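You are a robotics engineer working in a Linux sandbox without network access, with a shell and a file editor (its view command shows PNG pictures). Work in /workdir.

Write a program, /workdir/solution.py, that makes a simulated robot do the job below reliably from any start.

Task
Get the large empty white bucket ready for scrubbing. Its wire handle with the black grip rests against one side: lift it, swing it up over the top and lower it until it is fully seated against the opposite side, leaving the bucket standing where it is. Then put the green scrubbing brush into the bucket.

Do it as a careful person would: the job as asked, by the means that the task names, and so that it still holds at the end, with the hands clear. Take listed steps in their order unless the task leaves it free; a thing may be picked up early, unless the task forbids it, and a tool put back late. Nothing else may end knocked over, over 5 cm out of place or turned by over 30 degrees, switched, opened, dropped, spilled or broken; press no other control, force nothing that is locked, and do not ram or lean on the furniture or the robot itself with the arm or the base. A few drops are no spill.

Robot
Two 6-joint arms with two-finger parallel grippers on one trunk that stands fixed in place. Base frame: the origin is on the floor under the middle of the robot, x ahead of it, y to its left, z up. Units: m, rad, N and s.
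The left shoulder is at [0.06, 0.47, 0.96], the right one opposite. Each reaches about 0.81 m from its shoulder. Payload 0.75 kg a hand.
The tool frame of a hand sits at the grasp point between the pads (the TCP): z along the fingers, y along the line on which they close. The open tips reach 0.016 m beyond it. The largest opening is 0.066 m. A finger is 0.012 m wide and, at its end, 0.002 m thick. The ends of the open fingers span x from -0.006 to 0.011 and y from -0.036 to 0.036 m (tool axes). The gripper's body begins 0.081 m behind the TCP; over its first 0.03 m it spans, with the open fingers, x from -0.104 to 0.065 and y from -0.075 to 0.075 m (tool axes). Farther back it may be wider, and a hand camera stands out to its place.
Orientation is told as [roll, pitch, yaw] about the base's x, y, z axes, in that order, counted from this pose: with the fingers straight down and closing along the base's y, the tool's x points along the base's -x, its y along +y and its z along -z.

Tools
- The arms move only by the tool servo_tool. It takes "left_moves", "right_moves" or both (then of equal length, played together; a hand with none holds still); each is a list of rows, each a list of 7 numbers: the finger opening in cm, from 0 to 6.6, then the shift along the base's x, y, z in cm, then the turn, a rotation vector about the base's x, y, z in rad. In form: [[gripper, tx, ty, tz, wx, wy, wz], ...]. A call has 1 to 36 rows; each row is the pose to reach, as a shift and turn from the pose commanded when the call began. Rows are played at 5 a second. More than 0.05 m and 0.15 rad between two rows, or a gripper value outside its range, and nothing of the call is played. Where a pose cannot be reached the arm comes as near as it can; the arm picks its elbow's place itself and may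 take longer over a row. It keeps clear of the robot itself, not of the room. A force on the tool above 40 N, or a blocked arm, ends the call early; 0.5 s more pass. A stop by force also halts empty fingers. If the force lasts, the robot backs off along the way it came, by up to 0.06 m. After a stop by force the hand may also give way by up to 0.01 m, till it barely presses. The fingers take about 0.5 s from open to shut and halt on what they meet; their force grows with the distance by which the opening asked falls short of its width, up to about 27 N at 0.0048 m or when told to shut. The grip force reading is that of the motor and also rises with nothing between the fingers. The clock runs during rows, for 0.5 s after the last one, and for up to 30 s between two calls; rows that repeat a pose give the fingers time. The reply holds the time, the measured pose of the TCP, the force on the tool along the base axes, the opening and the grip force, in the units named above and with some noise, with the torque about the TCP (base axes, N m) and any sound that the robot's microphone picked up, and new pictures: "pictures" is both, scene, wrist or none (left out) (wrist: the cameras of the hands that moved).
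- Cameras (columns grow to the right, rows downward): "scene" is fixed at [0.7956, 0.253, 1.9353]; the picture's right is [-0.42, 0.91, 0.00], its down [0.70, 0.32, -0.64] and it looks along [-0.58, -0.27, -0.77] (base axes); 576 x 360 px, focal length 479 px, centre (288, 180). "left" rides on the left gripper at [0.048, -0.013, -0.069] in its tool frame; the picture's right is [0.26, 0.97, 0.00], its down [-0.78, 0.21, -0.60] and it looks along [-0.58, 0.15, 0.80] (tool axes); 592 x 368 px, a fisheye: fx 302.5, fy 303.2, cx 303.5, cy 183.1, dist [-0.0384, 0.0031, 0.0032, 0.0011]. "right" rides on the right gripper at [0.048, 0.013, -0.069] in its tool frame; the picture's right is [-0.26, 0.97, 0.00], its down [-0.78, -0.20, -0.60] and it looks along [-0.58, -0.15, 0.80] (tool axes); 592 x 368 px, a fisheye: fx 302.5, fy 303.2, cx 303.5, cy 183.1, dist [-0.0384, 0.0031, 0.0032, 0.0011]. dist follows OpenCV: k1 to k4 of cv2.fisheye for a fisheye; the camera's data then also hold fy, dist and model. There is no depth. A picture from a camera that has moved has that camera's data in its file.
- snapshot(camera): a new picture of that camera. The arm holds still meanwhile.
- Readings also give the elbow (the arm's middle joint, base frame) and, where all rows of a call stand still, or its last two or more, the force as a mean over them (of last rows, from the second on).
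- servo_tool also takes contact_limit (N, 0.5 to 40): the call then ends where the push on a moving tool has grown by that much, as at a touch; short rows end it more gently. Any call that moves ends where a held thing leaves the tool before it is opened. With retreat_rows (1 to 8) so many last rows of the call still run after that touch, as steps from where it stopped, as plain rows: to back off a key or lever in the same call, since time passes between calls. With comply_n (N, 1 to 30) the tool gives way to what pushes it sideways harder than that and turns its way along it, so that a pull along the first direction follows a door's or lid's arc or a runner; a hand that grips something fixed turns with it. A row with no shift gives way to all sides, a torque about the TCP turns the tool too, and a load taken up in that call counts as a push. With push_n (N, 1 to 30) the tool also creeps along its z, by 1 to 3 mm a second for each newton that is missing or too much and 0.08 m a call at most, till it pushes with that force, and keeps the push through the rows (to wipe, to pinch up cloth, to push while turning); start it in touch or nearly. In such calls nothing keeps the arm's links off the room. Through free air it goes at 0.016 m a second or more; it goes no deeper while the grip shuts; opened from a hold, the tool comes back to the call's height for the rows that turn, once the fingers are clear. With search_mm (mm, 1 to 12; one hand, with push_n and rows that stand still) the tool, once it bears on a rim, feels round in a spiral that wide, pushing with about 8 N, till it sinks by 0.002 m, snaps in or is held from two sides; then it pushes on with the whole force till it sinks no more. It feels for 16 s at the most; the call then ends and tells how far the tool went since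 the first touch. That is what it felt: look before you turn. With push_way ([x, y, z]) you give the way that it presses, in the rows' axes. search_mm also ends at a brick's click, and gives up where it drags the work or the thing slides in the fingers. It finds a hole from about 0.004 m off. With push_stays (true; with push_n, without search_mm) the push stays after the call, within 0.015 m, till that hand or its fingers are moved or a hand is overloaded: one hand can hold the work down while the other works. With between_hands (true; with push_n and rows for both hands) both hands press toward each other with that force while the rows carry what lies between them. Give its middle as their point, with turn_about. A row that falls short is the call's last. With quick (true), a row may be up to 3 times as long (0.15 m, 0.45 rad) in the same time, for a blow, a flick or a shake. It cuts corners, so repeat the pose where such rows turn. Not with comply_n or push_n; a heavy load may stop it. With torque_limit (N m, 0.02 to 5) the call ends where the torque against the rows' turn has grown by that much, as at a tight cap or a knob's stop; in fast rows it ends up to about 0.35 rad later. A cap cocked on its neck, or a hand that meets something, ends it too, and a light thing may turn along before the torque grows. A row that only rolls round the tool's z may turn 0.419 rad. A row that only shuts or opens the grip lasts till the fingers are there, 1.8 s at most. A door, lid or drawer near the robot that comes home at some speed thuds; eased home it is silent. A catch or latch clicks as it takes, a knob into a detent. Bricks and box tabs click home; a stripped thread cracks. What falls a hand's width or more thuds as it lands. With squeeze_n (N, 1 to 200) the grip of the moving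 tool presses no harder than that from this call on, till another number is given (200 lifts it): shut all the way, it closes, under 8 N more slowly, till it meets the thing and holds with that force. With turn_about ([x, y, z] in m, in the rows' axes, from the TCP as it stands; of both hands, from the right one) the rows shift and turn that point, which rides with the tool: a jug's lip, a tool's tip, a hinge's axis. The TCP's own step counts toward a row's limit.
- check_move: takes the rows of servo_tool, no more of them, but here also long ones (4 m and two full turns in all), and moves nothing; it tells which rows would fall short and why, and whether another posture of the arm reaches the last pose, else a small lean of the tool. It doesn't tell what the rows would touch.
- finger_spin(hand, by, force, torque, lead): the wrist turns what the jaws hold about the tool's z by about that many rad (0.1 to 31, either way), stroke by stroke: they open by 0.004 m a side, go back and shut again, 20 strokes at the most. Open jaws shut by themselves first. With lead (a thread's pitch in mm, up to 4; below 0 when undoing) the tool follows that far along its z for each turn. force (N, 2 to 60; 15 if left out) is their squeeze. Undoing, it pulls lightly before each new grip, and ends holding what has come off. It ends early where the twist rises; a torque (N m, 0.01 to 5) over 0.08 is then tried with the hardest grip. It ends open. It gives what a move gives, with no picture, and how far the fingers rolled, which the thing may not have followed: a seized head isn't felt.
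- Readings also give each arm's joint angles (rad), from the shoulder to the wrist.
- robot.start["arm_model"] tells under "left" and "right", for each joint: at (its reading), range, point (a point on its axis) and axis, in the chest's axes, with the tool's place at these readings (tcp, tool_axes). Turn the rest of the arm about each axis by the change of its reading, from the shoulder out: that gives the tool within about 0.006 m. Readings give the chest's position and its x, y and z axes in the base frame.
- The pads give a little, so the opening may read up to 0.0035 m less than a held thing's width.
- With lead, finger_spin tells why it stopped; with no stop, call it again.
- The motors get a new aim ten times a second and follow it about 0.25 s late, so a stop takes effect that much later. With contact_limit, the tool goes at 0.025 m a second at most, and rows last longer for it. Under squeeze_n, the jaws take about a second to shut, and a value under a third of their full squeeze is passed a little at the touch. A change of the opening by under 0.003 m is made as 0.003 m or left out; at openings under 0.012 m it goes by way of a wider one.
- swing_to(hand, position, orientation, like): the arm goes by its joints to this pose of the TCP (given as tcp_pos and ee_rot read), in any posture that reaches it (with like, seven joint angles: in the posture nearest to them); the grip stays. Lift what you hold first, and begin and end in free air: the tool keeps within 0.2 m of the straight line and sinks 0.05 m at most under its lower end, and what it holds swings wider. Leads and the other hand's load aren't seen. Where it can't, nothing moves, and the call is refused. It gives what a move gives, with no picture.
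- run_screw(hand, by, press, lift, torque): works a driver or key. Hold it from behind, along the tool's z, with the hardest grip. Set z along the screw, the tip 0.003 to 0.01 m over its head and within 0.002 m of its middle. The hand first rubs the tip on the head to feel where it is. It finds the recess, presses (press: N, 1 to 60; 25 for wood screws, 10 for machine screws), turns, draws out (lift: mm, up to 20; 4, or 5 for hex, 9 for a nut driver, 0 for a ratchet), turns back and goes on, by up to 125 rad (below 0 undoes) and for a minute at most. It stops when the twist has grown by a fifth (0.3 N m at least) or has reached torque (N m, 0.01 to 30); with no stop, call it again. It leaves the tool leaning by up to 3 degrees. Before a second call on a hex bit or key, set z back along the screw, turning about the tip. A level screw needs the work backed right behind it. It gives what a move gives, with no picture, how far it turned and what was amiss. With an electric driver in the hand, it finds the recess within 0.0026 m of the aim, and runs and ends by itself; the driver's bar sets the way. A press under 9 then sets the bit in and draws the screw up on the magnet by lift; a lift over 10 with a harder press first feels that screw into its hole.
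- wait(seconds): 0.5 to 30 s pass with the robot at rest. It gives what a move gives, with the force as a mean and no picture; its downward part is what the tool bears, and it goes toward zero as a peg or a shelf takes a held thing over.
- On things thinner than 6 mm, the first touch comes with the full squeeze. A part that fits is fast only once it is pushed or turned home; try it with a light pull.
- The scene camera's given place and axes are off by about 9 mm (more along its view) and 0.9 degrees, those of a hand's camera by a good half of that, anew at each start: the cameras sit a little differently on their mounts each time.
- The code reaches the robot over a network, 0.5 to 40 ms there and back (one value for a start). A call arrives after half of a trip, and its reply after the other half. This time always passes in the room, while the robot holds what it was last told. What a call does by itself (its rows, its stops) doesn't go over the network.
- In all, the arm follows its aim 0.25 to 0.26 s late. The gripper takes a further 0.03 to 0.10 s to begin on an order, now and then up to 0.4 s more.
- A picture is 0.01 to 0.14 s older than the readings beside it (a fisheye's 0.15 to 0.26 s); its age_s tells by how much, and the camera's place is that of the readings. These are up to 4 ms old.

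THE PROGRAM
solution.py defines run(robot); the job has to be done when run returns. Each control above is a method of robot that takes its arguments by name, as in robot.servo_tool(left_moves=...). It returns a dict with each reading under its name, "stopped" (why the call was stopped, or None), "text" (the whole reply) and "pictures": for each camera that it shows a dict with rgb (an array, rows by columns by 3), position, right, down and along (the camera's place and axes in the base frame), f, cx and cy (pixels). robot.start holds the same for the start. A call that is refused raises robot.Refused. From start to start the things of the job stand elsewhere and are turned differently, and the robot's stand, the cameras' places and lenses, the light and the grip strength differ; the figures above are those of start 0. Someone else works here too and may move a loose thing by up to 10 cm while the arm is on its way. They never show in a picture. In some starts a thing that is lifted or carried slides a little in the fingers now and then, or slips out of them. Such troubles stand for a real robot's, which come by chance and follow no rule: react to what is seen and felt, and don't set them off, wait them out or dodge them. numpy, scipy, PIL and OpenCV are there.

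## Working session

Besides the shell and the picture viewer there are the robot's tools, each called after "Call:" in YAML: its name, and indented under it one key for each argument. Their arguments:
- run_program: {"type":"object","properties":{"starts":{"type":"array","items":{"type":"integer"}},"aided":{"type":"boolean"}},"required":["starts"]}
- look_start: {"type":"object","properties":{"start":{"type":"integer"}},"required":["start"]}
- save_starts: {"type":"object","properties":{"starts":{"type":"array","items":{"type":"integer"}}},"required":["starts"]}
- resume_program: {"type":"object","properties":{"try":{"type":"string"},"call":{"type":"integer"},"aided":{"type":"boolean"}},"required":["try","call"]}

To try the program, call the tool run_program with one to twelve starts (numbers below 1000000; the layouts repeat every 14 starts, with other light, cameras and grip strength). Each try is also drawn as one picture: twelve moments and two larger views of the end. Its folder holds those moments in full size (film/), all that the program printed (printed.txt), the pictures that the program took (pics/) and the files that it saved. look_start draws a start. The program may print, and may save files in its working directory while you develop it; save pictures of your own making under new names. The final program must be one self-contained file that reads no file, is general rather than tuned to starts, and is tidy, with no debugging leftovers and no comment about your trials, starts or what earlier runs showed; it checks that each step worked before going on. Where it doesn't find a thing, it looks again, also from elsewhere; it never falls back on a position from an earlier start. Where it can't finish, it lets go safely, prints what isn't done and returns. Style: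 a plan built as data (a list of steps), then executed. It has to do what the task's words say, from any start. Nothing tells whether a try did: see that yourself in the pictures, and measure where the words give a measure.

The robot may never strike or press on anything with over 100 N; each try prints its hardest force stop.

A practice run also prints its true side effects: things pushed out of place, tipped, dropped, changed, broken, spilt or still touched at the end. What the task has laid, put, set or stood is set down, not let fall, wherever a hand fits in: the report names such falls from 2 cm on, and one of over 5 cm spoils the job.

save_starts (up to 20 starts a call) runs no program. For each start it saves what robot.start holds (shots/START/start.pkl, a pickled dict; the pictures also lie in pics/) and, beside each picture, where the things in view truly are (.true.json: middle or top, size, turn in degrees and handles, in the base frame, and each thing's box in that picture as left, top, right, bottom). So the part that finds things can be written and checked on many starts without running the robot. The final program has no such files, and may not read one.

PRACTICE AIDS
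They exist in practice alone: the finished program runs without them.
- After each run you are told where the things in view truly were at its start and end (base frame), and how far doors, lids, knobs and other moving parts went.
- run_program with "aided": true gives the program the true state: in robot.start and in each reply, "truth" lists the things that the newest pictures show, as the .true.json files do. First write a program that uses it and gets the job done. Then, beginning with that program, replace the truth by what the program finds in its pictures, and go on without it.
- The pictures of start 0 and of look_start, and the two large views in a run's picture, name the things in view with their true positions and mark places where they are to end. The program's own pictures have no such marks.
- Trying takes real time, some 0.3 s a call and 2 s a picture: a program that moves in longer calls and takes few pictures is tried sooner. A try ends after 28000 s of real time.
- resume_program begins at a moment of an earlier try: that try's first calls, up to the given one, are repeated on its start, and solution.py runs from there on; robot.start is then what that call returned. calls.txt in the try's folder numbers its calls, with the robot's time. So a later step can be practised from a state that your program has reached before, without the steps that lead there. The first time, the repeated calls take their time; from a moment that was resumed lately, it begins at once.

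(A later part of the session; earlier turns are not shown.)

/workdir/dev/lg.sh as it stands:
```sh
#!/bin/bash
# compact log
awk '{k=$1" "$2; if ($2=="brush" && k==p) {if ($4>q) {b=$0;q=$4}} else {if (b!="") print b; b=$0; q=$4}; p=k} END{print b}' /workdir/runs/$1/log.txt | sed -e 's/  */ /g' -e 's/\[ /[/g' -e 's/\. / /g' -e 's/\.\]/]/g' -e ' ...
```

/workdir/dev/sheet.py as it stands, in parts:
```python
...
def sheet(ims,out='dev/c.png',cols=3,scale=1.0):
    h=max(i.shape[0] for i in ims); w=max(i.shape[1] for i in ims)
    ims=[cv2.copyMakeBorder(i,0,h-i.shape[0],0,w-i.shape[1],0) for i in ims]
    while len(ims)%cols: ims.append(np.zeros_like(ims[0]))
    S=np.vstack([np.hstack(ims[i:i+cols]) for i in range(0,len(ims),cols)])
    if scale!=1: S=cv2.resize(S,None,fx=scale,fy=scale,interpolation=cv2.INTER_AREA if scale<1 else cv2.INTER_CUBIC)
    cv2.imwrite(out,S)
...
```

View /workdir/runs/026_start7/film.png

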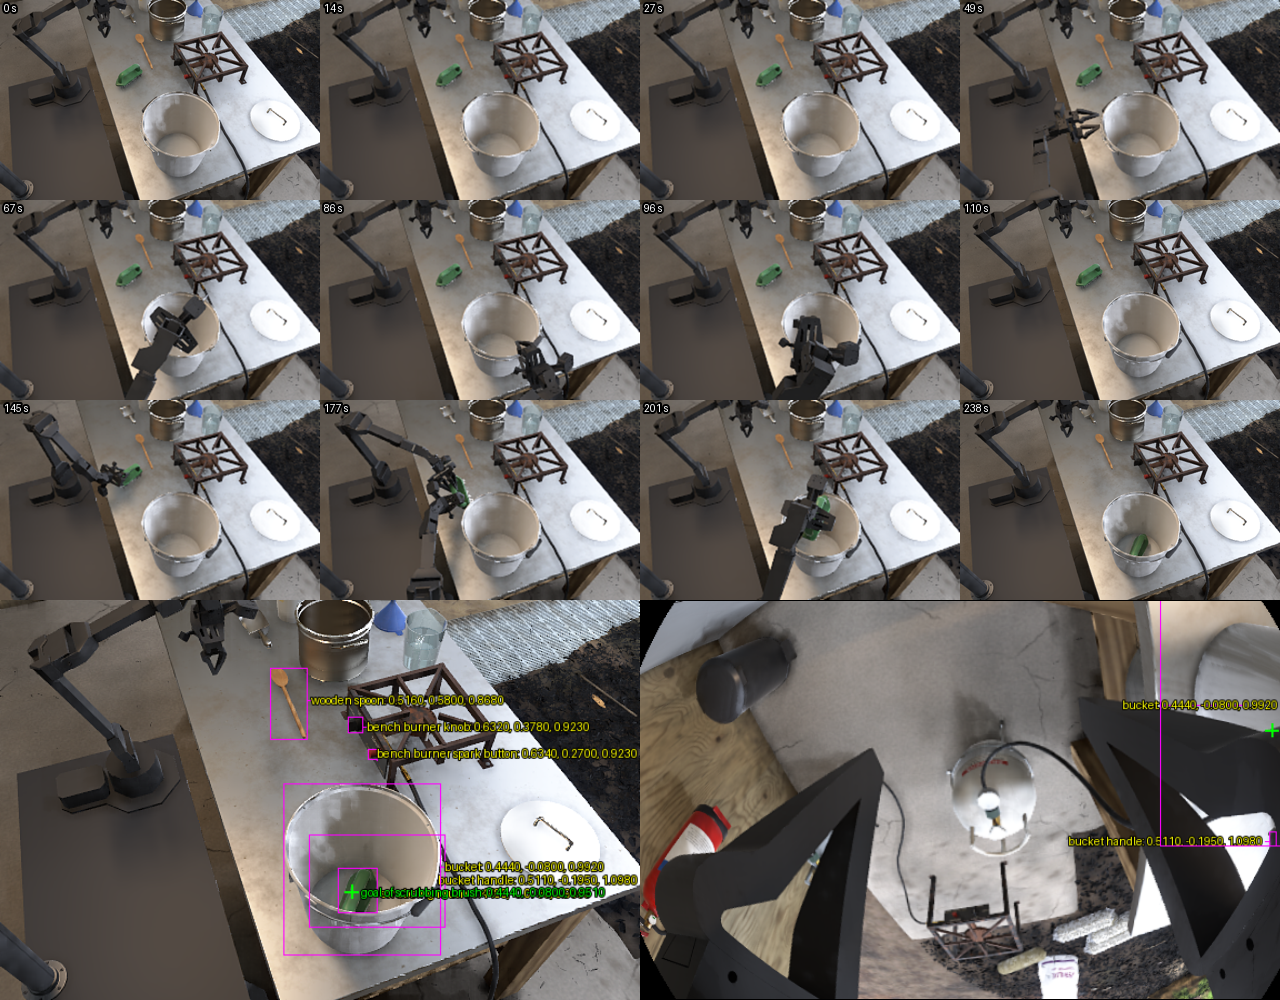

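Call:
run_program:
  starts: [100,101,102,103,104,105,106,107,108,109,110,111]
  aided: false

```text
start 100: the program ran to its end; ended at 169 s after 106 calls; force stops 0; side effects: none; picture: runs/027_start100/film.png
truly, at the start (base frame, m): bucket handle middle [0.245, 0.069, 1.098], turned to 93.0 degrees (shut 93.0, open -93.0); scrubbing brush middle [0.336, 0.31, 0.902], turned 152.0 degrees; bucket middle [0.372, 0.032, 0.992], turned -106.0 degrees; wooden spoon middle [0.472, 0.53, 0.868], turned 88.0 degrees
truly, at the end (base frame, m): bucket handle middle [0.499, -0.006, 1.098], turned to -93.0 degrees (shut 93.0, open -93.0); scrubbing brush middle [0.366, 0.039, 0.906], turned 125.0 degrees; bucket middle [0.371, 0.03, 0.992], turned -106.0 degrees; wooden spoon middle [0.472, 0.53, 0.868], turned 88.0 degrees; bench burner knob middle [0.632, 0.328, 0.923], turned to 0.0 degrees (shut 0.0, open 160.0)
truly, parts that move: bucket handle turns from 93 (shut) to -93 (open) degrees: 93 at the start, -93 to 93 on the way, -93 at the end; bench burner knob turns from 0 (shut) to 160 (open) degrees: 0 at the start, 0 to 0 on the way, 0 at the end; bench burner spark button slides from 0 (shut) to 6 (open) mm: -0 at the start, -0 to -0 on the way, -0 at the end
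   swing right 1 1 [0.7 0.  0.7 0.3] [0.9, 0.71]
   swing right 1 1 [0.7 0.  0.7 0.3] [0.9, 0.74]
   take l end+1 t15 cam-out
Done: the handle is seated on the other side and the brush is in the bucket.

start 101: the program ran to its end; ended at 207 s after 136 calls; force stops 0; side effects: none; picture: runs/027_start101/film.png
truly, at the start (base frame, m): scrubbing brush middle [0.387, 0.36, 0.902], turned -54.0 degrees; bucket middle [0.444, -0.087, 0.992], turned -143.0 degrees; wooden spoon middle [0.56, 0.58, 0.868], turned 88.0 degrees
truly, at the end (base frame, m): bucket handle middle [0.525, -0.193, 1.098], turned to -93.0 degrees (shut 93.0, open -93.0); scrubbing brush middle [0.446, -0.084, 0.906], turned -135.0 degrees; bucket middle [0.444, -0.088, 0.992], turned -142.0 degrees; wooden spoon middle [0.56, 0.58, 0.868], turned 88.0 degrees
truly, parts that move: bucket handle turns from 93 (shut) to -93 (open) degrees: 93 at the start, -93 to 93 on the way, -93 at the end; bench burner knob turns from 0 (shut) to 160 (open) degrees: 0 at the start, 0 to 0 on the way, 0 at the end; bench burner spark button slides from 0 (shut) to 6 (open) mm: -0 at the start, -0 to -0 on the way, -0 at the end
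   swing right 1 1 [0.7 0.  0.5 0. ] [0.91, 0.79]
   swing right 1 1 [0.7 0.  0.5 0. ] [0.91, 0.79]
   take l end-1 t45 cam-in
   take r end+1 t30 cam-out
Done: the handle is seated on the other side and the brush is in the bucket.

start 102: the program ran to its end; ended at 246 s after 159 calls; force stops 0; side effects: scrubbing brush was let fall 3 cm into its place; picture: runs/027_start102/film.png
truly, at the start (base frame, m): bucket handle middle [0.425, 0.021, 1.098], turned to 93.0 degrees (shut 93.0, open -93.0); scrubbing brush middle [0.391, 0.277, 0.902], turned 71.0 degrees; bucket middle [0.482, -0.099, 0.992], turned -155.0 degrees
truly, at the end (base frame, m): bucket handle middle [0.539, -0.219, 1.098], turned to -93.0 degrees (shut 93.0, open -93.0); scrubbing brush middle [0.482, -0.098, 0.906], turned 34.0 degrees; bucket middle [0.482, -0.099, 0.992], turned -155.0 degrees
truly, parts that move: bucket handle turns from 93 (shut) to -93 (open) degrees: 93 at the start, -93 to 93 on the way, -93 at the end; bench burner knob turns from 0 (shut) to 160 (open) degrees: 0 at the start, 0 to 0 on the way, 0 at the end; bench burner spark button slides from 0 (shut) to 6 (open) mm: -0 at the start, -0 to -0 on the way, -0 at the end
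   swing right 1 1 [0.7 0.3 0.5 0. ] [0.94, 0.7]
   swing right 1 1 [0.7 0.3 0.5 0. ] [0.94, 0.77]
   take l end+1 t58 cam-out
   !! servo_tool stopped in row 6 (left hand): the held thing left the tool; the commanded pose is now the measured one []
Could not pick up the brush: the left arm was stopped.
   take l end+1 t45 cam-out
   take r end-1 t45 cam-out
Done: the handle is seated on the other side and the brush is in the bucket.

start 103: the program ran to its end; ended at 215 s after 137 calls; force stops 0; side effects: none; picture: runs/027_start103/film.png
truly, at the start (base frame, m): bucket handle middle [0.32, -0.02, 1.098], turned to 93.0 degrees (shut 93.0, open -93.0); scrubbing brush middle [0.431, 0.307, 0.902], turned 177.0 degrees; bucket middle [0.437, -0.084, 0.992], turned -119.0 degrees; wooden spoon middle [0.545, 0.539, 0.868], turned 88.0 degrees; bench burner knob middle [0.632, 0.378, 0.923], turned to 0.0 degrees (shut 0.0, open 160.0)
truly, at the end (base frame, m): bucket handle middle [0.551, -0.151, 1.098], turned to -93.0 degrees (shut 93.0, open -93.0); scrubbing brush middle [0.43, -0.09, 0.906], turned 46.0 degrees; bucket middle [0.434, -0.089, 0.992], turned -118.0 degrees; wooden spoon middle [0.545, 0.539, 0.868], turned 88.0 degrees
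truly, parts that move: bucket handle turns from 93 (shut) to -93 (open) degrees: 93 at the start, -93 to 93 on the way, -93 at the end; bench burner knob turns from 0 (shut) to 160 (open) degrees: 0 at the start, 0 to 0 on the way, 0 at the end; bench burner spark button slides from 0 (shut) to 6 (open) mm: -0 at the start, -0 to -0 on the way, -0 at the end
   swing right 1 1 [0.5 0.  0.7 0. ] [0.92, 0.8]
   swing right 1 1 [0.5 0.  0.7 0. ] [0.92, 0.8]
   take l end+1 t58 cam-in
   take r end-1 t15 cam-out
Done: the handle is seated on the other side and the brush is in the bucket.

start 104: the program ran to its end; ended at 196 s after 120 calls; force stops 0; side effects: none; picture: runs/027_start104/film.png
truly, at the start (base frame, m): bucket handle middle [0.309, -0.046, 1.098], turned to 93.0 degrees (shut 93.0, open -93.0); scrubbing brush middle [0.38, 0.24, 0.902], turned 156.0 degrees; bucket middle [0.438, -0.015, 0.992], turned -77.0 degrees; wooden spoon middle [0.469, 0.63, 0.868], turned 88.0 degrees; bench burner knob middle [0.632, 0.428, 0.923], turned to 0.0 degrees (shut 0.0, open 160.0); bench burner spark button middle [0.634, 0.32, 0.923], slid to -0.0 (shut 0.0, open 0.006)
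truly, at the end (base frame, m): bucket handle middle [0.551, 0.019, 1.098], turned to -93.0 degrees (shut 93.0, open -93.0); scrubbing brush middle [0.403, 0.025, 0.946], turned 127.0 degrees; bucket middle [0.419, 0.001, 0.992], turned -82.0 degrees; wooden spoon middle [0.469, 0.63, 0.868], turned 88.0 degrees; bench burner knob middle [0.632, 0.428, 0.923], turned to 0.0 degrees (shut 0.0, open 160.0); bench burner spark button middle [0.634, 0.32, 0.923], slid to -0.0 (shut 0.0, open 0.006)
truly, parts that move: bucket handle turns from 93 (shut) to -93 (open) degrees: 93 at the start, -93 to 93 on the way, -93 at the end; bench burner knob turns from 0 (shut) to 160 (open) degrees: 0 at the start, 0 to 0 on the way, 0 at the end; bench burner spark button slides from 0 (shut) to 6 (open) mm: -0 at the start, -0 to -0 on the way, -0 at the end
   swing left -1 1 [0.5 0.  0.7 0.8] [0.88, 0.72]
   swing left -1 1 [0.5  0.   0.7  0.55] [0.88, 0.72]
Could not see the handle seated: the bucket is not where it was.
   take l end+1 t30 cam-out
   !! servo_tool None ["left hand out of reach, approached as far as the arm can: row 1 (row 1: the arm can't take that pose from this posture; short 
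Done: the handle is seated on the other side and the brush is in the bucket.

start 105: the program ran to its end; ended at 212 s after 140 calls; force stops 0; side effects: none; picture: runs/027_start105/film.png
truly, at the start (base frame, m): bucket handle middle [0.379, 0.036, 1.098], turned to 93.0 degrees (shut 93.0, open -93.0); scrubbing brush middle [0.368, 0.398, 0.902], turned -157.0 degrees; bucket middle [0.445, -0.079, 0.992], turned -150.0 degrees; wooden spoon middle [0.516, 0.58, 0.868], turned 88.0 degrees; bench burner knob middle [0.632, 0.378, 0.923], turned to 0.0 degrees (shut 0.0, open 160.0)
truly, at the end (base frame, m): bucket handle middle [0.511, -0.194, 1.098], turned to -93.0 degrees (shut 93.0, open -93.0); scrubbing brush middle [0.444, -0.074, 0.906], turned 44.0 degrees; bucket middle [0.445, -0.079, 0.992], turned -150.0 degrees; wooden spoon middle [0.516, 0.58, 0.868], turned 88.0 degrees; bench burner knob middle [0.632, 0.378, 0.923], turned to 0.0 degrees (shut 0.0, open 160.0)
truly, parts that move: bucket handle turns from 93 (shut) to -93 (open) degrees: 93 at the start, -93 to 93 on the way, -93 at the end; bench burner knob turns from 0 (shut) to 160 (open) degrees: 0 at the start, 0 to 0 on the way, 0 at the end; bench burner spark button slides from 0 (shut) to 6 (open) mm: -0 at the start, -0 to -0 on the way, -0 at the end
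   swing right 1 1 [0.7 0.3 0.5 0. ] [0.92, 0.81]
   swing right 1 1 [0.7 0.3 0.5 0. ] [0.92, 0.81]
   take l end+1 t45 cam-in
   take r end-1 t30 cam-out
Done: the handle is seated on the other side and the brush is in the bucket.

start 106: the program ran to its end; ended at 219 s after 139 calls; force stops 0; side effects: none; picture: runs/027_start106/film.png
truly, at the start (base frame, m): bucket handle middle [0.364, 0.023, 1.098], turned to 93.0 degrees (shut 93.0, open -93.0); scrubbing brush middle [0.442, 0.282, 0.902], turned -19.0 degrees; bucket middle [0.442, -0.084, 0.992], turned -144.0 degrees; wooden spoon middle [0.49, 0.53, 0.868], turned 88.0 degrees
truly, at the end (base frame, m): bucket handle middle [0.52, -0.191, 1.098], turned to -93.0 degrees (shut 93.0, open -93.0); scrubbing brush middle [0.437, -0.094, 0.906], turned -136.0 degrees; bucket middle [0.442, -0.085, 0.992], turned -144.0 degrees; wooden spoon middle [0.49, 0.53, 0.868], turned 88.0 degrees
truly, parts that move: bucket handle turns from 93 (shut) to -93 (open) degrees: 93 at the start, -93 to 93 on the way, -93 at the end; bench burner knob turns from 0 (shut) to 160 (open) degrees: 0 at the start, 0 to 0 on the way, 0 at the end; bench burner spark button slides from 0 (shut) to 6 (open) mm: -0 at the start, -0 to -0 on the way, -0 at the end
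   swing right 1 1 [0.7 0.  0.5 0. ] [0.86, 0.88]
   swing right 1 1 [0.7 0.  0.5 0. ] [0.86, 0.88]
   take l end-1 t58 cam-in
   take r end+1 t15 cam-out
Done: the handle is seated on the other side and the brush is in the bucket.

start 107: the program ran to its end; ended at 239 s after 141 calls; force stops 0; side effects: none; picture: runs/027_start107/film.png
truly, at the start (base frame, m): bucket handle middle [0.442, 0.078, 1.098], turned to 93.0 degrees (shut 93.0, open -93.0); scrubbing brush middle [0.494, 0.234, 0.902], turned -69.0 degrees; bucket middle [0.49, -0.046, 0.992], turned -159.0 degrees; wooden spoon middle [0.55, 0.58, 0.868], turned 88.0 degrees
truly, at the end (base frame, m): bucket handle middle [0.537, -0.169, 1.098], turned to -93.0 degrees (shut 93.0, open -93.0); scrubbing brush middle [0.488, -0.054, 0.906], turned 125.0 degrees; bucket middle [0.489, -0.046, 0.992], turned -158.0 degrees; wooden spoon middle [0.55, 0.58, 0.868], turned 88.0 degrees
truly, parts that move: bucket handle turns from 93 (shut) to -93 (open) degrees: 93 at the start, -93 to 93 on the way, -93 at the end; bench burner spark button slides from 0 (shut) to 6 (open) mm: -0 at the start, -0 to -0 on the way, -0 at the end; bench burner knob turns from 0 (shut) to 160 (open) degrees: 0 at the start, 0 to 0 on the way, 0 at the end
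   swing right 1 1 [0.7  0.55 0.7  0.  ] [0.93, 0.77]
   swing right 1 1 [0.7  0.55 0.7  0.  ] [0.93, 0.77]
Could not lift the handle: the bucket is not where it was.
   swing right 1 1 [0.7  0.55 0.7  0.  ] [0.93, 0.77]
   swing right 1 1 [0.7 0.8 0.5 0. ] [0.93, 0.8]
   take l end-1 t15 cam-in
Done: the handle is seated on the other side and the brush is in the bucket.

start 108: the program ran to its end; ended at 265 s after 152 calls; force stops 0; side effects: none; picture: runs/027_start108/film.png
truly, at the start (base frame, m): bucket handle middle [0.287, -0.076, 1.098], turned to 93.0 degrees (shut 93.0, open -93.0); scrubbing brush middle [0.343, 0.272, 0.902], turned 152.0 degrees; bucket middle [0.405, -0.015, 0.992], turned -63.0 degrees; wooden spoon middle [0.452, 0.63, 0.868], turned 88.0 degrees; bench burner knob middle [0.632, 0.428, 0.923], turned to 0.0 degrees (shut 0.0, open 160.0); bench burner spark button middle [0.634, 0.32, 0.923], slid to -0.0 (shut 0.0, open 0.006)
truly, at the end (base frame, m): bucket handle middle [0.523, 0.047, 1.098], turned to -93.0 degrees (shut 93.0, open -93.0); scrubbing brush middle [0.39, -0.003, 0.906], turned 122.0 degrees; bucket middle [0.405, -0.014, 0.992], turned -63.0 degrees; wooden spoon middle [0.452, 0.63, 0.868], turned 88.0 degrees; bench burner knob middle [0.632, 0.428, 0.923], turned to 0.0 degrees (shut 0.0, open 160.0); bench burner spark button middle [0.634, 0.32, 0.923], slid to -0.0 (shut 0.0, open 0.006)
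truly, parts that move: bucket handle turns from 93 (shut) to -93 (open) degrees: 93 at the start, -93 to 93 on the way, -93 at the end; bench burner knob turns from 0 (shut) to 160 (open) degrees: 0 at the start, 0 to 0 on the way, 0 at the end; bench burner spark button slides from 0 (shut) to 6 (open) mm: -0 at the start, -0 to -0 on the way, -0 at the end
   swing left -1 1 [0.7 0.  0.7 0.3] [0.92, 0.74]
   swing left -1 1 [0.7 0.  0.7 0. ] [0.92, 0.74]
Could not lift the handle: the handle did not come up.
   swing left -1 1 [0.7 0.  0.7 0. ] [0.92, 0.74]
   swing left -1 1 [0.7 0.  0.7 0. ] [0.92, 0.74]
   take l end-1 t0 cam-in
Could not pick up the brush: the brush is not where it was.
   take l end-1 t0 cam-in
Done: the handle is seated on the other side and the brush is in the bucket.

start 109: the program ran to its end; ended at 217 s after 133 calls; force stops 0; side effects: none; picture: runs/027_start109/film.png
truly, at the start (base frame, m): bucket handle middle [0.251, -0.107, 1.098], turned to 93.0 degrees (shut 93.0, open -93.0); scrubbing brush middle [0.473, 0.309, 0.902], turned -29.0 degrees; bucket middle [0.381, -0.079, 0.992], turned -78.0 degrees; wooden spoon middle [0.505, 0.58, 0.868], turned 88.0 degrees; bench burner knob middle [0.632, 0.378, 0.923], turned to 0.0 degrees (shut 0.0, open 160.0)
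truly, at the end (base frame, m): bucket handle middle [0.51, -0.05, 1.098], turned to -93.0 degrees (shut 93.0, open -93.0); scrubbing brush middle [0.378, -0.077, 0.906], turned -127.0 degrees; bucket middle [0.38, -0.078, 0.992], turned -78.0 degrees; wooden spoon middle [0.505, 0.58, 0.868], turned 88.0 degrees
truly, parts that move: bucket handle turns from 93 (shut) to -93 (open) degrees: 93 at the start, -93 to 93 on the way, -93 at the end; bench burner knob turns from 0 (shut) to 160 (open) degrees: 0 at the start, 0 to 0 on the way, 0 at the end; bench burner spark button slides from 0 (shut) to 6 (open) mm: -0 at the start, -0 to -0 on the way, -0 at the end
   swing left -1 1 [0.7  0.   0.7  0.55] [0.9, 0.76]
   swing left -1 1 [0.7  0.   0.7  0.55] [0.9, 0.76]
   take l end-1 t58 cam-in
   take r end+1 t15 cam-out
Done: the handle is seated on the other side and the brush is in the bucket.

start 110: the program ran to its end; ended at 268 s after 170 calls; force stops 0; side effects: none; picture: runs/027_start110/film.png
truly, at the start (base frame, m): bucket handle middle [0.373, -0.015, 1.098], turned to 93.0 degrees (shut 93.0, open -93.0); scrubbing brush middle [0.341, 0.161, 0.902], turned 168.0 degrees; bucket middle [0.479, -0.095, 0.992], turned -127.0 degrees; wooden spoon middle [0.542, 0.53, 0.868], turned 88.0 degrees
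truly, at the end (base frame, m): bucket handle middle [0.581, -0.174, 1.098], turned to -93.0 degrees (shut 93.0, open -93.0); scrubbing brush middle [0.473, -0.095, 0.906], turned 45.0 degrees; bucket middle [0.473, -0.097, 0.992], turned -126.0 degrees
truly, parts that move: bucket handle turns from 93 (shut) to -93 (open) degrees: 93 at the start, -93 to 93 on the way, -93 at the end; bench burner spark button slides from 0 (shut) to 6 (open) mm: -0 at the start, -0 to -0 on the way, -0 at the end; bench burner knob turns from 0 (shut) to 160 (open) degrees: 0 at the start, 0 to 0 on the way, 0 at the end
   swing right 1 1 [0.5 0.  0.7 0. ] [0.93, 0.89]
   swing right 1 1 [0.5 0.  0.7 0. ] [0.93, 0.89]
   take l end+1 t45 cam-in
   !! servo_tool stopped in row 15 (left hand): the held thing left the tool; the commanded pose is now the measured one []
Could not get the brush into the better hand: the left arm was stopped on its way.
   take l end+1 t0 cam-out
   take r end-1 t30 cam-out
Done: the handle is seated on the other side and the brush is in the bucket.

start 111: the program ran to its end; ended at 176 s after 104 calls; force stops 0; side effects: scrubbing brush was let fall 3 cm into its place; picture: runs/027_start111/film.png
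truly, at the start (base frame, m): bucket handle middle [0.399, -0.108, 1.098], turned to 93.0 degrees (shut 93.0, open -93.0); scrubbing brush middle [0.41, 0.336, 0.902], turned 101.0 degrees; bucket middle [0.46, 0.01, 0.992], turned -27.0 degrees; wooden spoon middle [0.545, 0.589, 0.868], turned 88.0 degrees; bench burner knob middle [0.632, 0.428, 0.923], turned to 0.0 degrees (shut 0.0, open 160.0)
truly, at the end (base frame, m): bucket handle middle [0.522, 0.129, 1.098], turned to -93.0 degrees (shut 93.0, open -93.0); scrubbing brush middle [0.443, 0.017, 0.906], turned 128.0 degrees; bucket middle [0.459, 0.012, 0.992], turned -28.0 degrees; wooden spoon middle [0.545, 0.589, 0.868], turned 88.0 degrees; bench burner knob middle [0.632, 0.428, 0.923], turned to 0.0 degrees (shut 0.0, open 160.0); bench burner spark button middle [0.634, 0.32, 0.923], slid to -0.0 (shut 0.0, open 0.006)
truly, parts that move: bucket handle turns from 93 (shut) to -93 (open) degrees: 93 at the start, -93 to 93 on the way, -93 at the end; bench burner knob turns from 0 (shut) to 160 (open) degrees: 0 at the start, 0 to 0 on the way, 0 at the end; bench burner spark button slides from 0 (shut) to 6 (open) mm: -0 at the start, -0 to -0 on the way, -0 at the end
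   swing left -1 1 [0.7  0.55 0.5  0.  ] [0.89, 0.84]
   swing left -1 1 [0.7  0.55 0.5  0.  ] [0.89, 0.84]
   take l end-1 t0 cam-in
Done: the handle is seated on the other side and the brush is in the bucket.
```

```bash
cd /workdir && dev/lg.sh 027_start104; grep -n "out of reach" runs/027_start104/log.txt; echo; dev/lg.sh 027_start102 | tail -22; echo;  dev/lg.sh 027_start111 | tail -16
```

```text
== get the arms ready None
== find the bucket 1.6
 orient q 0.63 lead 35
 1 found q 0.63 r [-2 -15 -11 18 -0 33] > r 317.8 z 455.4 psi -0.05 [0.442 -0.023] 193 
== reach under the handle 7.9
 swing left -1 1 [0.5 0 0.7 0.8] [0.88, 0.72]
 2 look q 0.54 l [4 -11 -16 -23 51 -14] r 301.0 z 446.5 > r 300.6 z 450.2 psi -0.04 [0.433 -0.009] 195 
 swing left -1 1 [0.5 0 0.7 0.55] [0.88, 0.72]
 3 look q 0.57 l [6 4 1 -38 37 1] r 206.2 z 289.0 > r 205.5 z 273.7 psi -0.05 [0.435 -0.013] 194 
 4 look q 0.57 l [7 4 1 -35 35 -1] r 166.3 z 280.4 > r 164.5 z 280.6 psi -0.05 [0.434 -0.012] 194 
== lift the handle 36.5
 5 look q 0.56 l [6 -1 0 -35 33 5] r 137.1 z 287.3 > r 139.4 z 290.0 psi 0.40 [0.435 -0.014] 195 
== swing the handle over the top 43.8
 6 look q 0.80 l [9 3 -1 -28 14 4] r 136.1 z 342.4 > r 130.6 z 345.7 psi 3.19 [0.43 -0.009] 192 
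 7 look q 0.61 l [16 4 3 -33 -31 -4] r 132.7 z 342.7 > r 135.4 z 345.5 psi 1.96 [0.431 -0.009] 189 
 8 look q 0.57 l [14 -1 -2 -33 -16 3] r 136.3 z 316.2 > r 135.1 z 319.8 psi 2.32 [0.432 -0.008] 188 
 9 look q 0.51 l [12 -1 -1 -28 -25 2] r 135.5 z 286.7 > r 136.1 z 286.9 psi 2.71 [0.432 -0.007] 188 
== lower the handle till it is seated 64.7
10 look q 0.57 l [15 -10 5 -23 -22 -10] r 143.4 z 272.5 > r 146.0 z 274.9 psi 2.88 [0.43 -0.007] 189 
11 look q 0.56 l [15 -5 3 -29 -22 -5] r 146.3 z 258.9 > r 146.6 z 257.9 psi 3.04 [0.43 -0.007] 189 
12 look q 0.64 l [16 -4 5 -29 -21 -0] r 184.2 z 253.8 > r 185.1 z 253.8 psi 3.20 [0.429 -0.007] 189 
== see the handle seated 81.9
13 look q 0.55 l [14 6 3 -26 -3 0] r 301.1 z 447.2 > r 294.7 z 442.3 psi 3.20 [0.426 -0.003] 188 
14 UNSEEN q 0.55 r [8 -12 -13 29 -4 25] > r 297.9 z 448.5 psi 3.20 [0.426 -0.003] 188 
Could not see the handle seated: the bucket is not where it was.
== back off 94.5
== find the bucket 96.5
 recover q 0.56 lead 21 psi 3.19
16 found q 0.56 r [8 -14 -17 31 6 23] > r 306.5 z 448.0 psi 3.19 [0.415 -0.002] 189 
== see the handle seated 100.8
17 look q 0.50 r [-11 -7 -13 53 -15 34] r 298.0 z 445.5 > r 302.9 z 448.2 psi 3.19 [0.415 0.009] 189 
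18 look q 0.57 l [18 4 -3 -26 5 -2] r 302.0 z 448.4 > r 313.8 z 449.9 psi 3.19 [0.426 0 ] 185 
== find the brush 112.7
20 locate ('q 0.74', ([0.385, 0.242, 0.895]), ([-1., 0., 157])) 
== pick up the brush 120.4
 take l end+1 t30 cam-out
21 brush q 0.56 l d [-2 3 5] [1 1 -1] at [0.386 0.237 0.9 ] [-0 1 156] gap 0.0650 
22 brush q 0.56 l d [2 1 1] [0 -1 -0] at [0.383 0.237 0.901] [0 0 156] gap 0.0650 
23 brush q 0.46 l d [-0 1 1] [0 -0 -0] at [0.383 0.236 0.901] [0 0 156] gap 0.0561 
24 held q 0.54 l d [1 -1 -2] [-1 -1 0] at [0.382 0.236 0.951] [0 -0 156] gap 0.0238 
== get the brush into the better hand 151.1
== bring the brush over the bucket 151.1
25 held q 0.28 l d [5 -9 -4] [-5 0 -2] at [0.389 0.064 1.214] [-6 7 126] gap 0.0244 
26 look q 0.85 l [18 5 -3 -26 4 -2] r 152.7 z 372.0 > r 151.5 z 371.3 psi 3.19 [0.426 0 ] 185 
== set the brush down in the bucket 157.7
27 look q 0.81 l [20 1 -6 -26 15 1] r 58.4 z 281.6 > r 61.5 z 284.2 psi 3.19 [0.425 0.001] 185 
28 held q 0.32 l d [4 -9 -2] [-5 4 -3] at [0.412 0.038 1.126] [-6 1 125] gap 0.0244 
29 held q 0.26 l d [3 -8 -5] [-6 -5 -0] at [0.424 0.023 0.939] [-7 -18 128] gap 0.0244 
 !! servo_tool None ["left hand out of reach, approached as far as the arm can: row 1 (row 1: the arm can't take that pose from this posture; short by 0.0 m and 0.052 rad)"]
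== see the brush in the bucket 184.8
== take the hands clear 191.7
Done: the handle is seated on the other side and the brush is in the bucket.
53:   !! servo_tool None ["left hand out of reach, approached as far as the arm can: row 1 (row 1: the arm can't take that pose from this posture; short by 0.0 m and 0.052 rad)"]

23 brush q 0.74 l d [-0 0 -1] [1 -0 -0] at [0.419 0.219 0.903] [0 0 70] gap 0.0658 
24 brush q 0.73 l d [1 -0 1] [-0 0 0] at [0.419 0.22 0.903] [0 1 70] gap 0.0658 
25 brush q 0.67 l d [-1 -1 0] [-1 -0 -0] at [0.42 0.219 0.904] [-0 0 70] gap 0.0557 
26 held q 0.54 l d [1 1 -1] [-2 -2 0] at [0.423 0.222 0.956] [-4 -2 71] gap 0.0251 
== get the brush into the better hand 162.9
27 held q 0.61 l d [-4 -3 -1] [3 -1 -1] at [0.419 0.203 0.985] [-44 -25 68] gap 0.0251 
28 brush q 0.67 r d [15 1 14] [1 -2 -0] at [0.414 0.223 0.999] [-46 -25 69] gap 0.0660 
 take r end-1 t45 cam-out
29 brush q 0.68 r d [-0 1 -0] [0 0 -0] at [0.417 0.209 0.979] [-46 -25 68] gap 0.0660 
30 brush q 0.60 r d [-2 1 2] [-0 0 -0] at [0.415 0.208 0.979] [-46 -25 68] gap 0.0660 
31 brush q 0.39 r d [-3 1 1] [-0 1 0] at [0.413 0.206 0.977] [-46 -25 68] gap 0.0561 
32 held q 0.50 r d [1 -1 -2] [-1 1 1] at [0.414 0.206 0.981] [-45 -24 68] gap 0.0251 
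== bring the brush over the bucket 200.6
33 held q 0.64 r d [-1 0 -2] [2 10 -0] at [0.466 -0.104 1.209] [2 15 43] gap 0.0251 
34 look q 0.81 r [58 21 -30 -62 -77 17] r 135.7 z 371.7 > r 132.2 z 368.6 psi 3.20 [0.49 -0.088] 118 
== set the brush down in the bucket 208.7
35 look q 0.75 r [56 21 -27 -65 -83 22] r 77.1 z 305.7 > r 76.4 z 304.9 psi 3.20 [0.49 -0.086] 118 
36 held q 0.68 r d [0 -0 0] [0 0 -0] at [0.468 -0.112 1.138] [1 27 41] gap 0.0251 
37 held q 0.61 r d [-1 0 1] [-0 -6 0] at [0.505 -0.077 0.938] [1 25 42] gap 0.0251 
== see the brush in the bucket 235.6
== take the hands clear 241.6
Done: the handle is seated on the other side and the brush is in the bucket.

 take l end-1 t0 cam-in
17 brush q 0.72 l d [-1 1 2] [-0 -0 -0] at [0.415 0.334 0.904] [-1 1 100] gap 0.0650 
18 brush q 0.72 l d [-1 1 1] [0 -1 0] at [0.415 0.333 0.904] [-1 -0 100] gap 0.0650 
19 brush q 0.74 l d [-2 0 0] [0 -0 -0] at [0.415 0.331 0.904] [-0 -1 100] gap 0.0561 
20 held q 0.59 l d [2 -2 -12] [2 19 0] at [0.417 0.323 0.939] [2 18 99] gap 0.0238 
== get the brush into the better hand 124.1
== bring the brush over the bucket 124.1
21 held q 0.58 l d [0 2 -0] [-3 1 0] at [0.4 0.08 1.247] [-1 68 131] gap 0.0238 
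22 look q 0.74 l [-34 -8 -4 39 -19 -22] r 202.1 z 420.6 > r 201.1 z 419.5 psi 3.19 [0.458 0.007] 241 
== set the brush down in the bucket 134.1
23 look q 0.73 l [-25 -3 -6 33 -19 -43] r 103.8 z 334.1 > r 101.5 z 331.8 psi 3.18 [0.458 0.007] 241 
24 held q 0.59 l d [-0 -0 0] [0 0 -0] at [0.425 0.045 1.157] [2 58 134] gap 0.0238 
25 held q 0.64 l d [-1 -1 0] [1 -3 0] at [0.438 0.029 0.943] [1 34 131] gap 0.0238 
== see the brush in the bucket 163.4
== take the hands clear 171.0
Done: the handle is seated on the other side and the brush is in the bucket.
```

View /workdir/runs/027_start104/film.png

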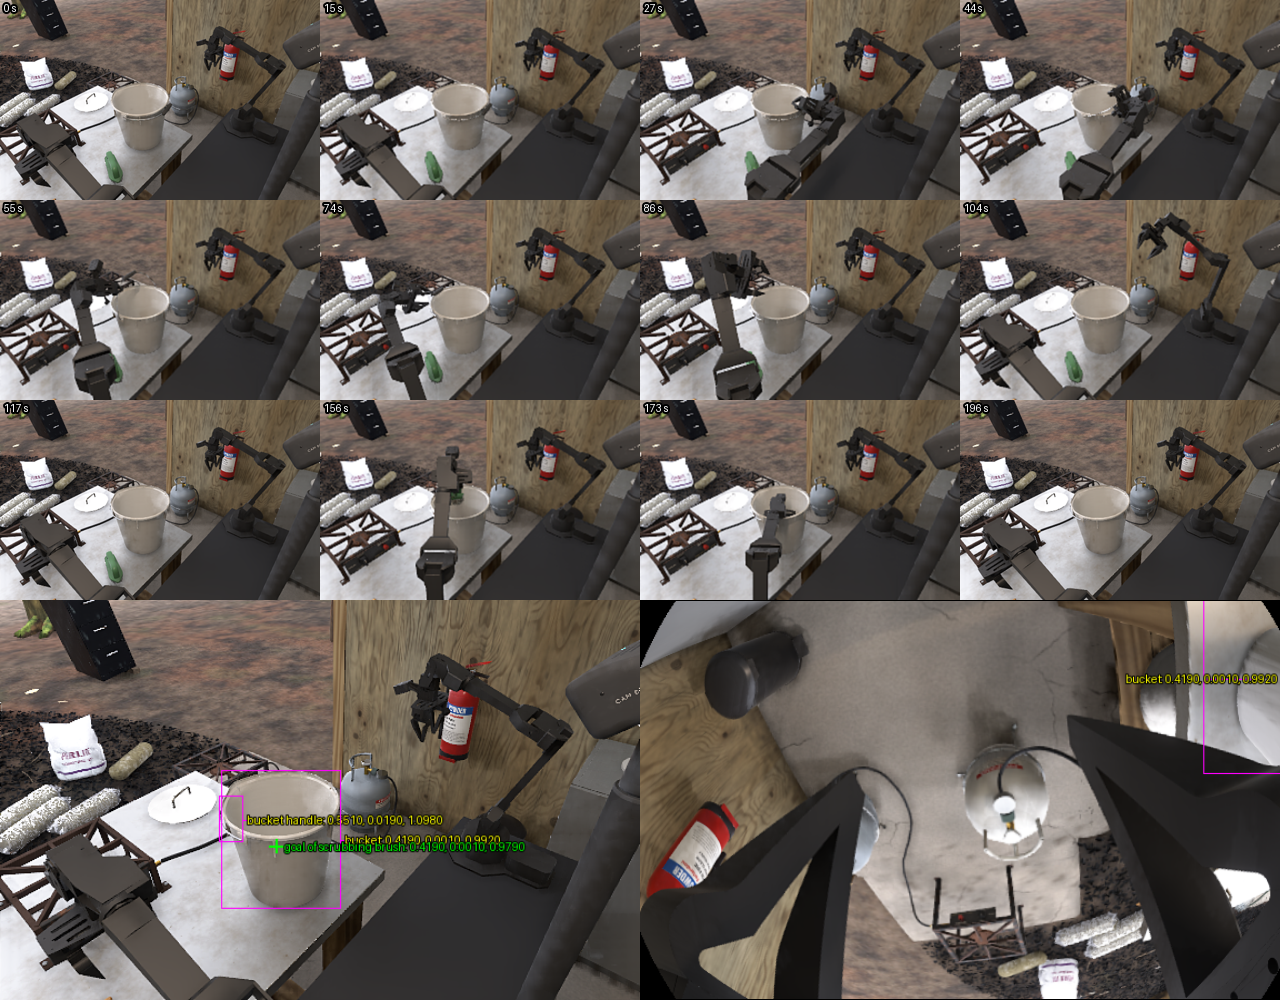

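```bash
cd /workdir && cat dev/mont.py dev/sheet.py; python3 - <<'E'
import sys; sys.path.insert(0,'dev')
import cv2
from sheet import sheet
sheet([cv2.imread('runs/027_start104/fit%02d.jpg'%i) for i in (3,5,6,7,9,13,24,25,29)])
E
```

```text
import cv2,json,numpy as np,sys
for cam in ['scene','left','right']:
    for part,rng in enumerate([range(0,6),range(6,14)]):
        ims=[]
        for s in rng:
            im=cv2.imread(f'shots/{s}/pics/000_{cam}.png')
            cv2.putText(im,str(s),(5,25),0,1,(0,0,255),2)
            ims.append(im)
        while len(ims)%3: ims.append(np.zeros_like(ims[0]))
        cv2.imwrite(f'dev/m_{cam}_{part}.png',np.vstack([np.hstack(ims[i:i+3]) for i in range(0,len(ims),3)]))
for s in range(14):
    T={}
    for cam in ['scene','left','right']:
        for t in json.load(open(f'shots/{s}/pics/000_{cam}.true.json'))['things']: T[t['name']]=t
    print(s, json.load(open(f'shots/{s}/pics/000_scene.json')))
    for n,t in T.items():
        t.pop('box',None); t.pop('name'); print('   ',n,t)
import cv2,sys,numpy as np,glob,os
def sheet(ims,out='dev/c.png',cols=3,scale=1.0):
    h=max(i.shape[0] for i in ims); w=max(i.shape[1] for i in ims)
    ims=[cv2.copyMakeBorder(i,0,h-i.shape[0],0,w-i.shape[1],0) for i in ims]
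    while len(ims)%cols: ims.append(np.zeros_like(ims[0]))
    S=np.vstack([np.hstack(ims[i:i+cols]) for i in range(0,len(ims),cols)])
    if scale!=1: S=cv2.resize(S,None,fx=scale,fy=scale,interpolation=cv2.INTER_AREA if scale<1 else cv2.INTER_CUBIC)
    cv2.imwrite(out,S)
if __name__=='__main__':
    cols=int(sys.argv[1]); sc=float(sys.argv[2]); ims=[]
    for f in sys.argv[3:]:
        im=cv2.imread(f); cv2.putText(im,os.path.basename(f)[:-4],(5,20),0,0.6,(0,0,255),2); ims.append(im)
    sheet(ims,cols=cols,scale=sc)
```

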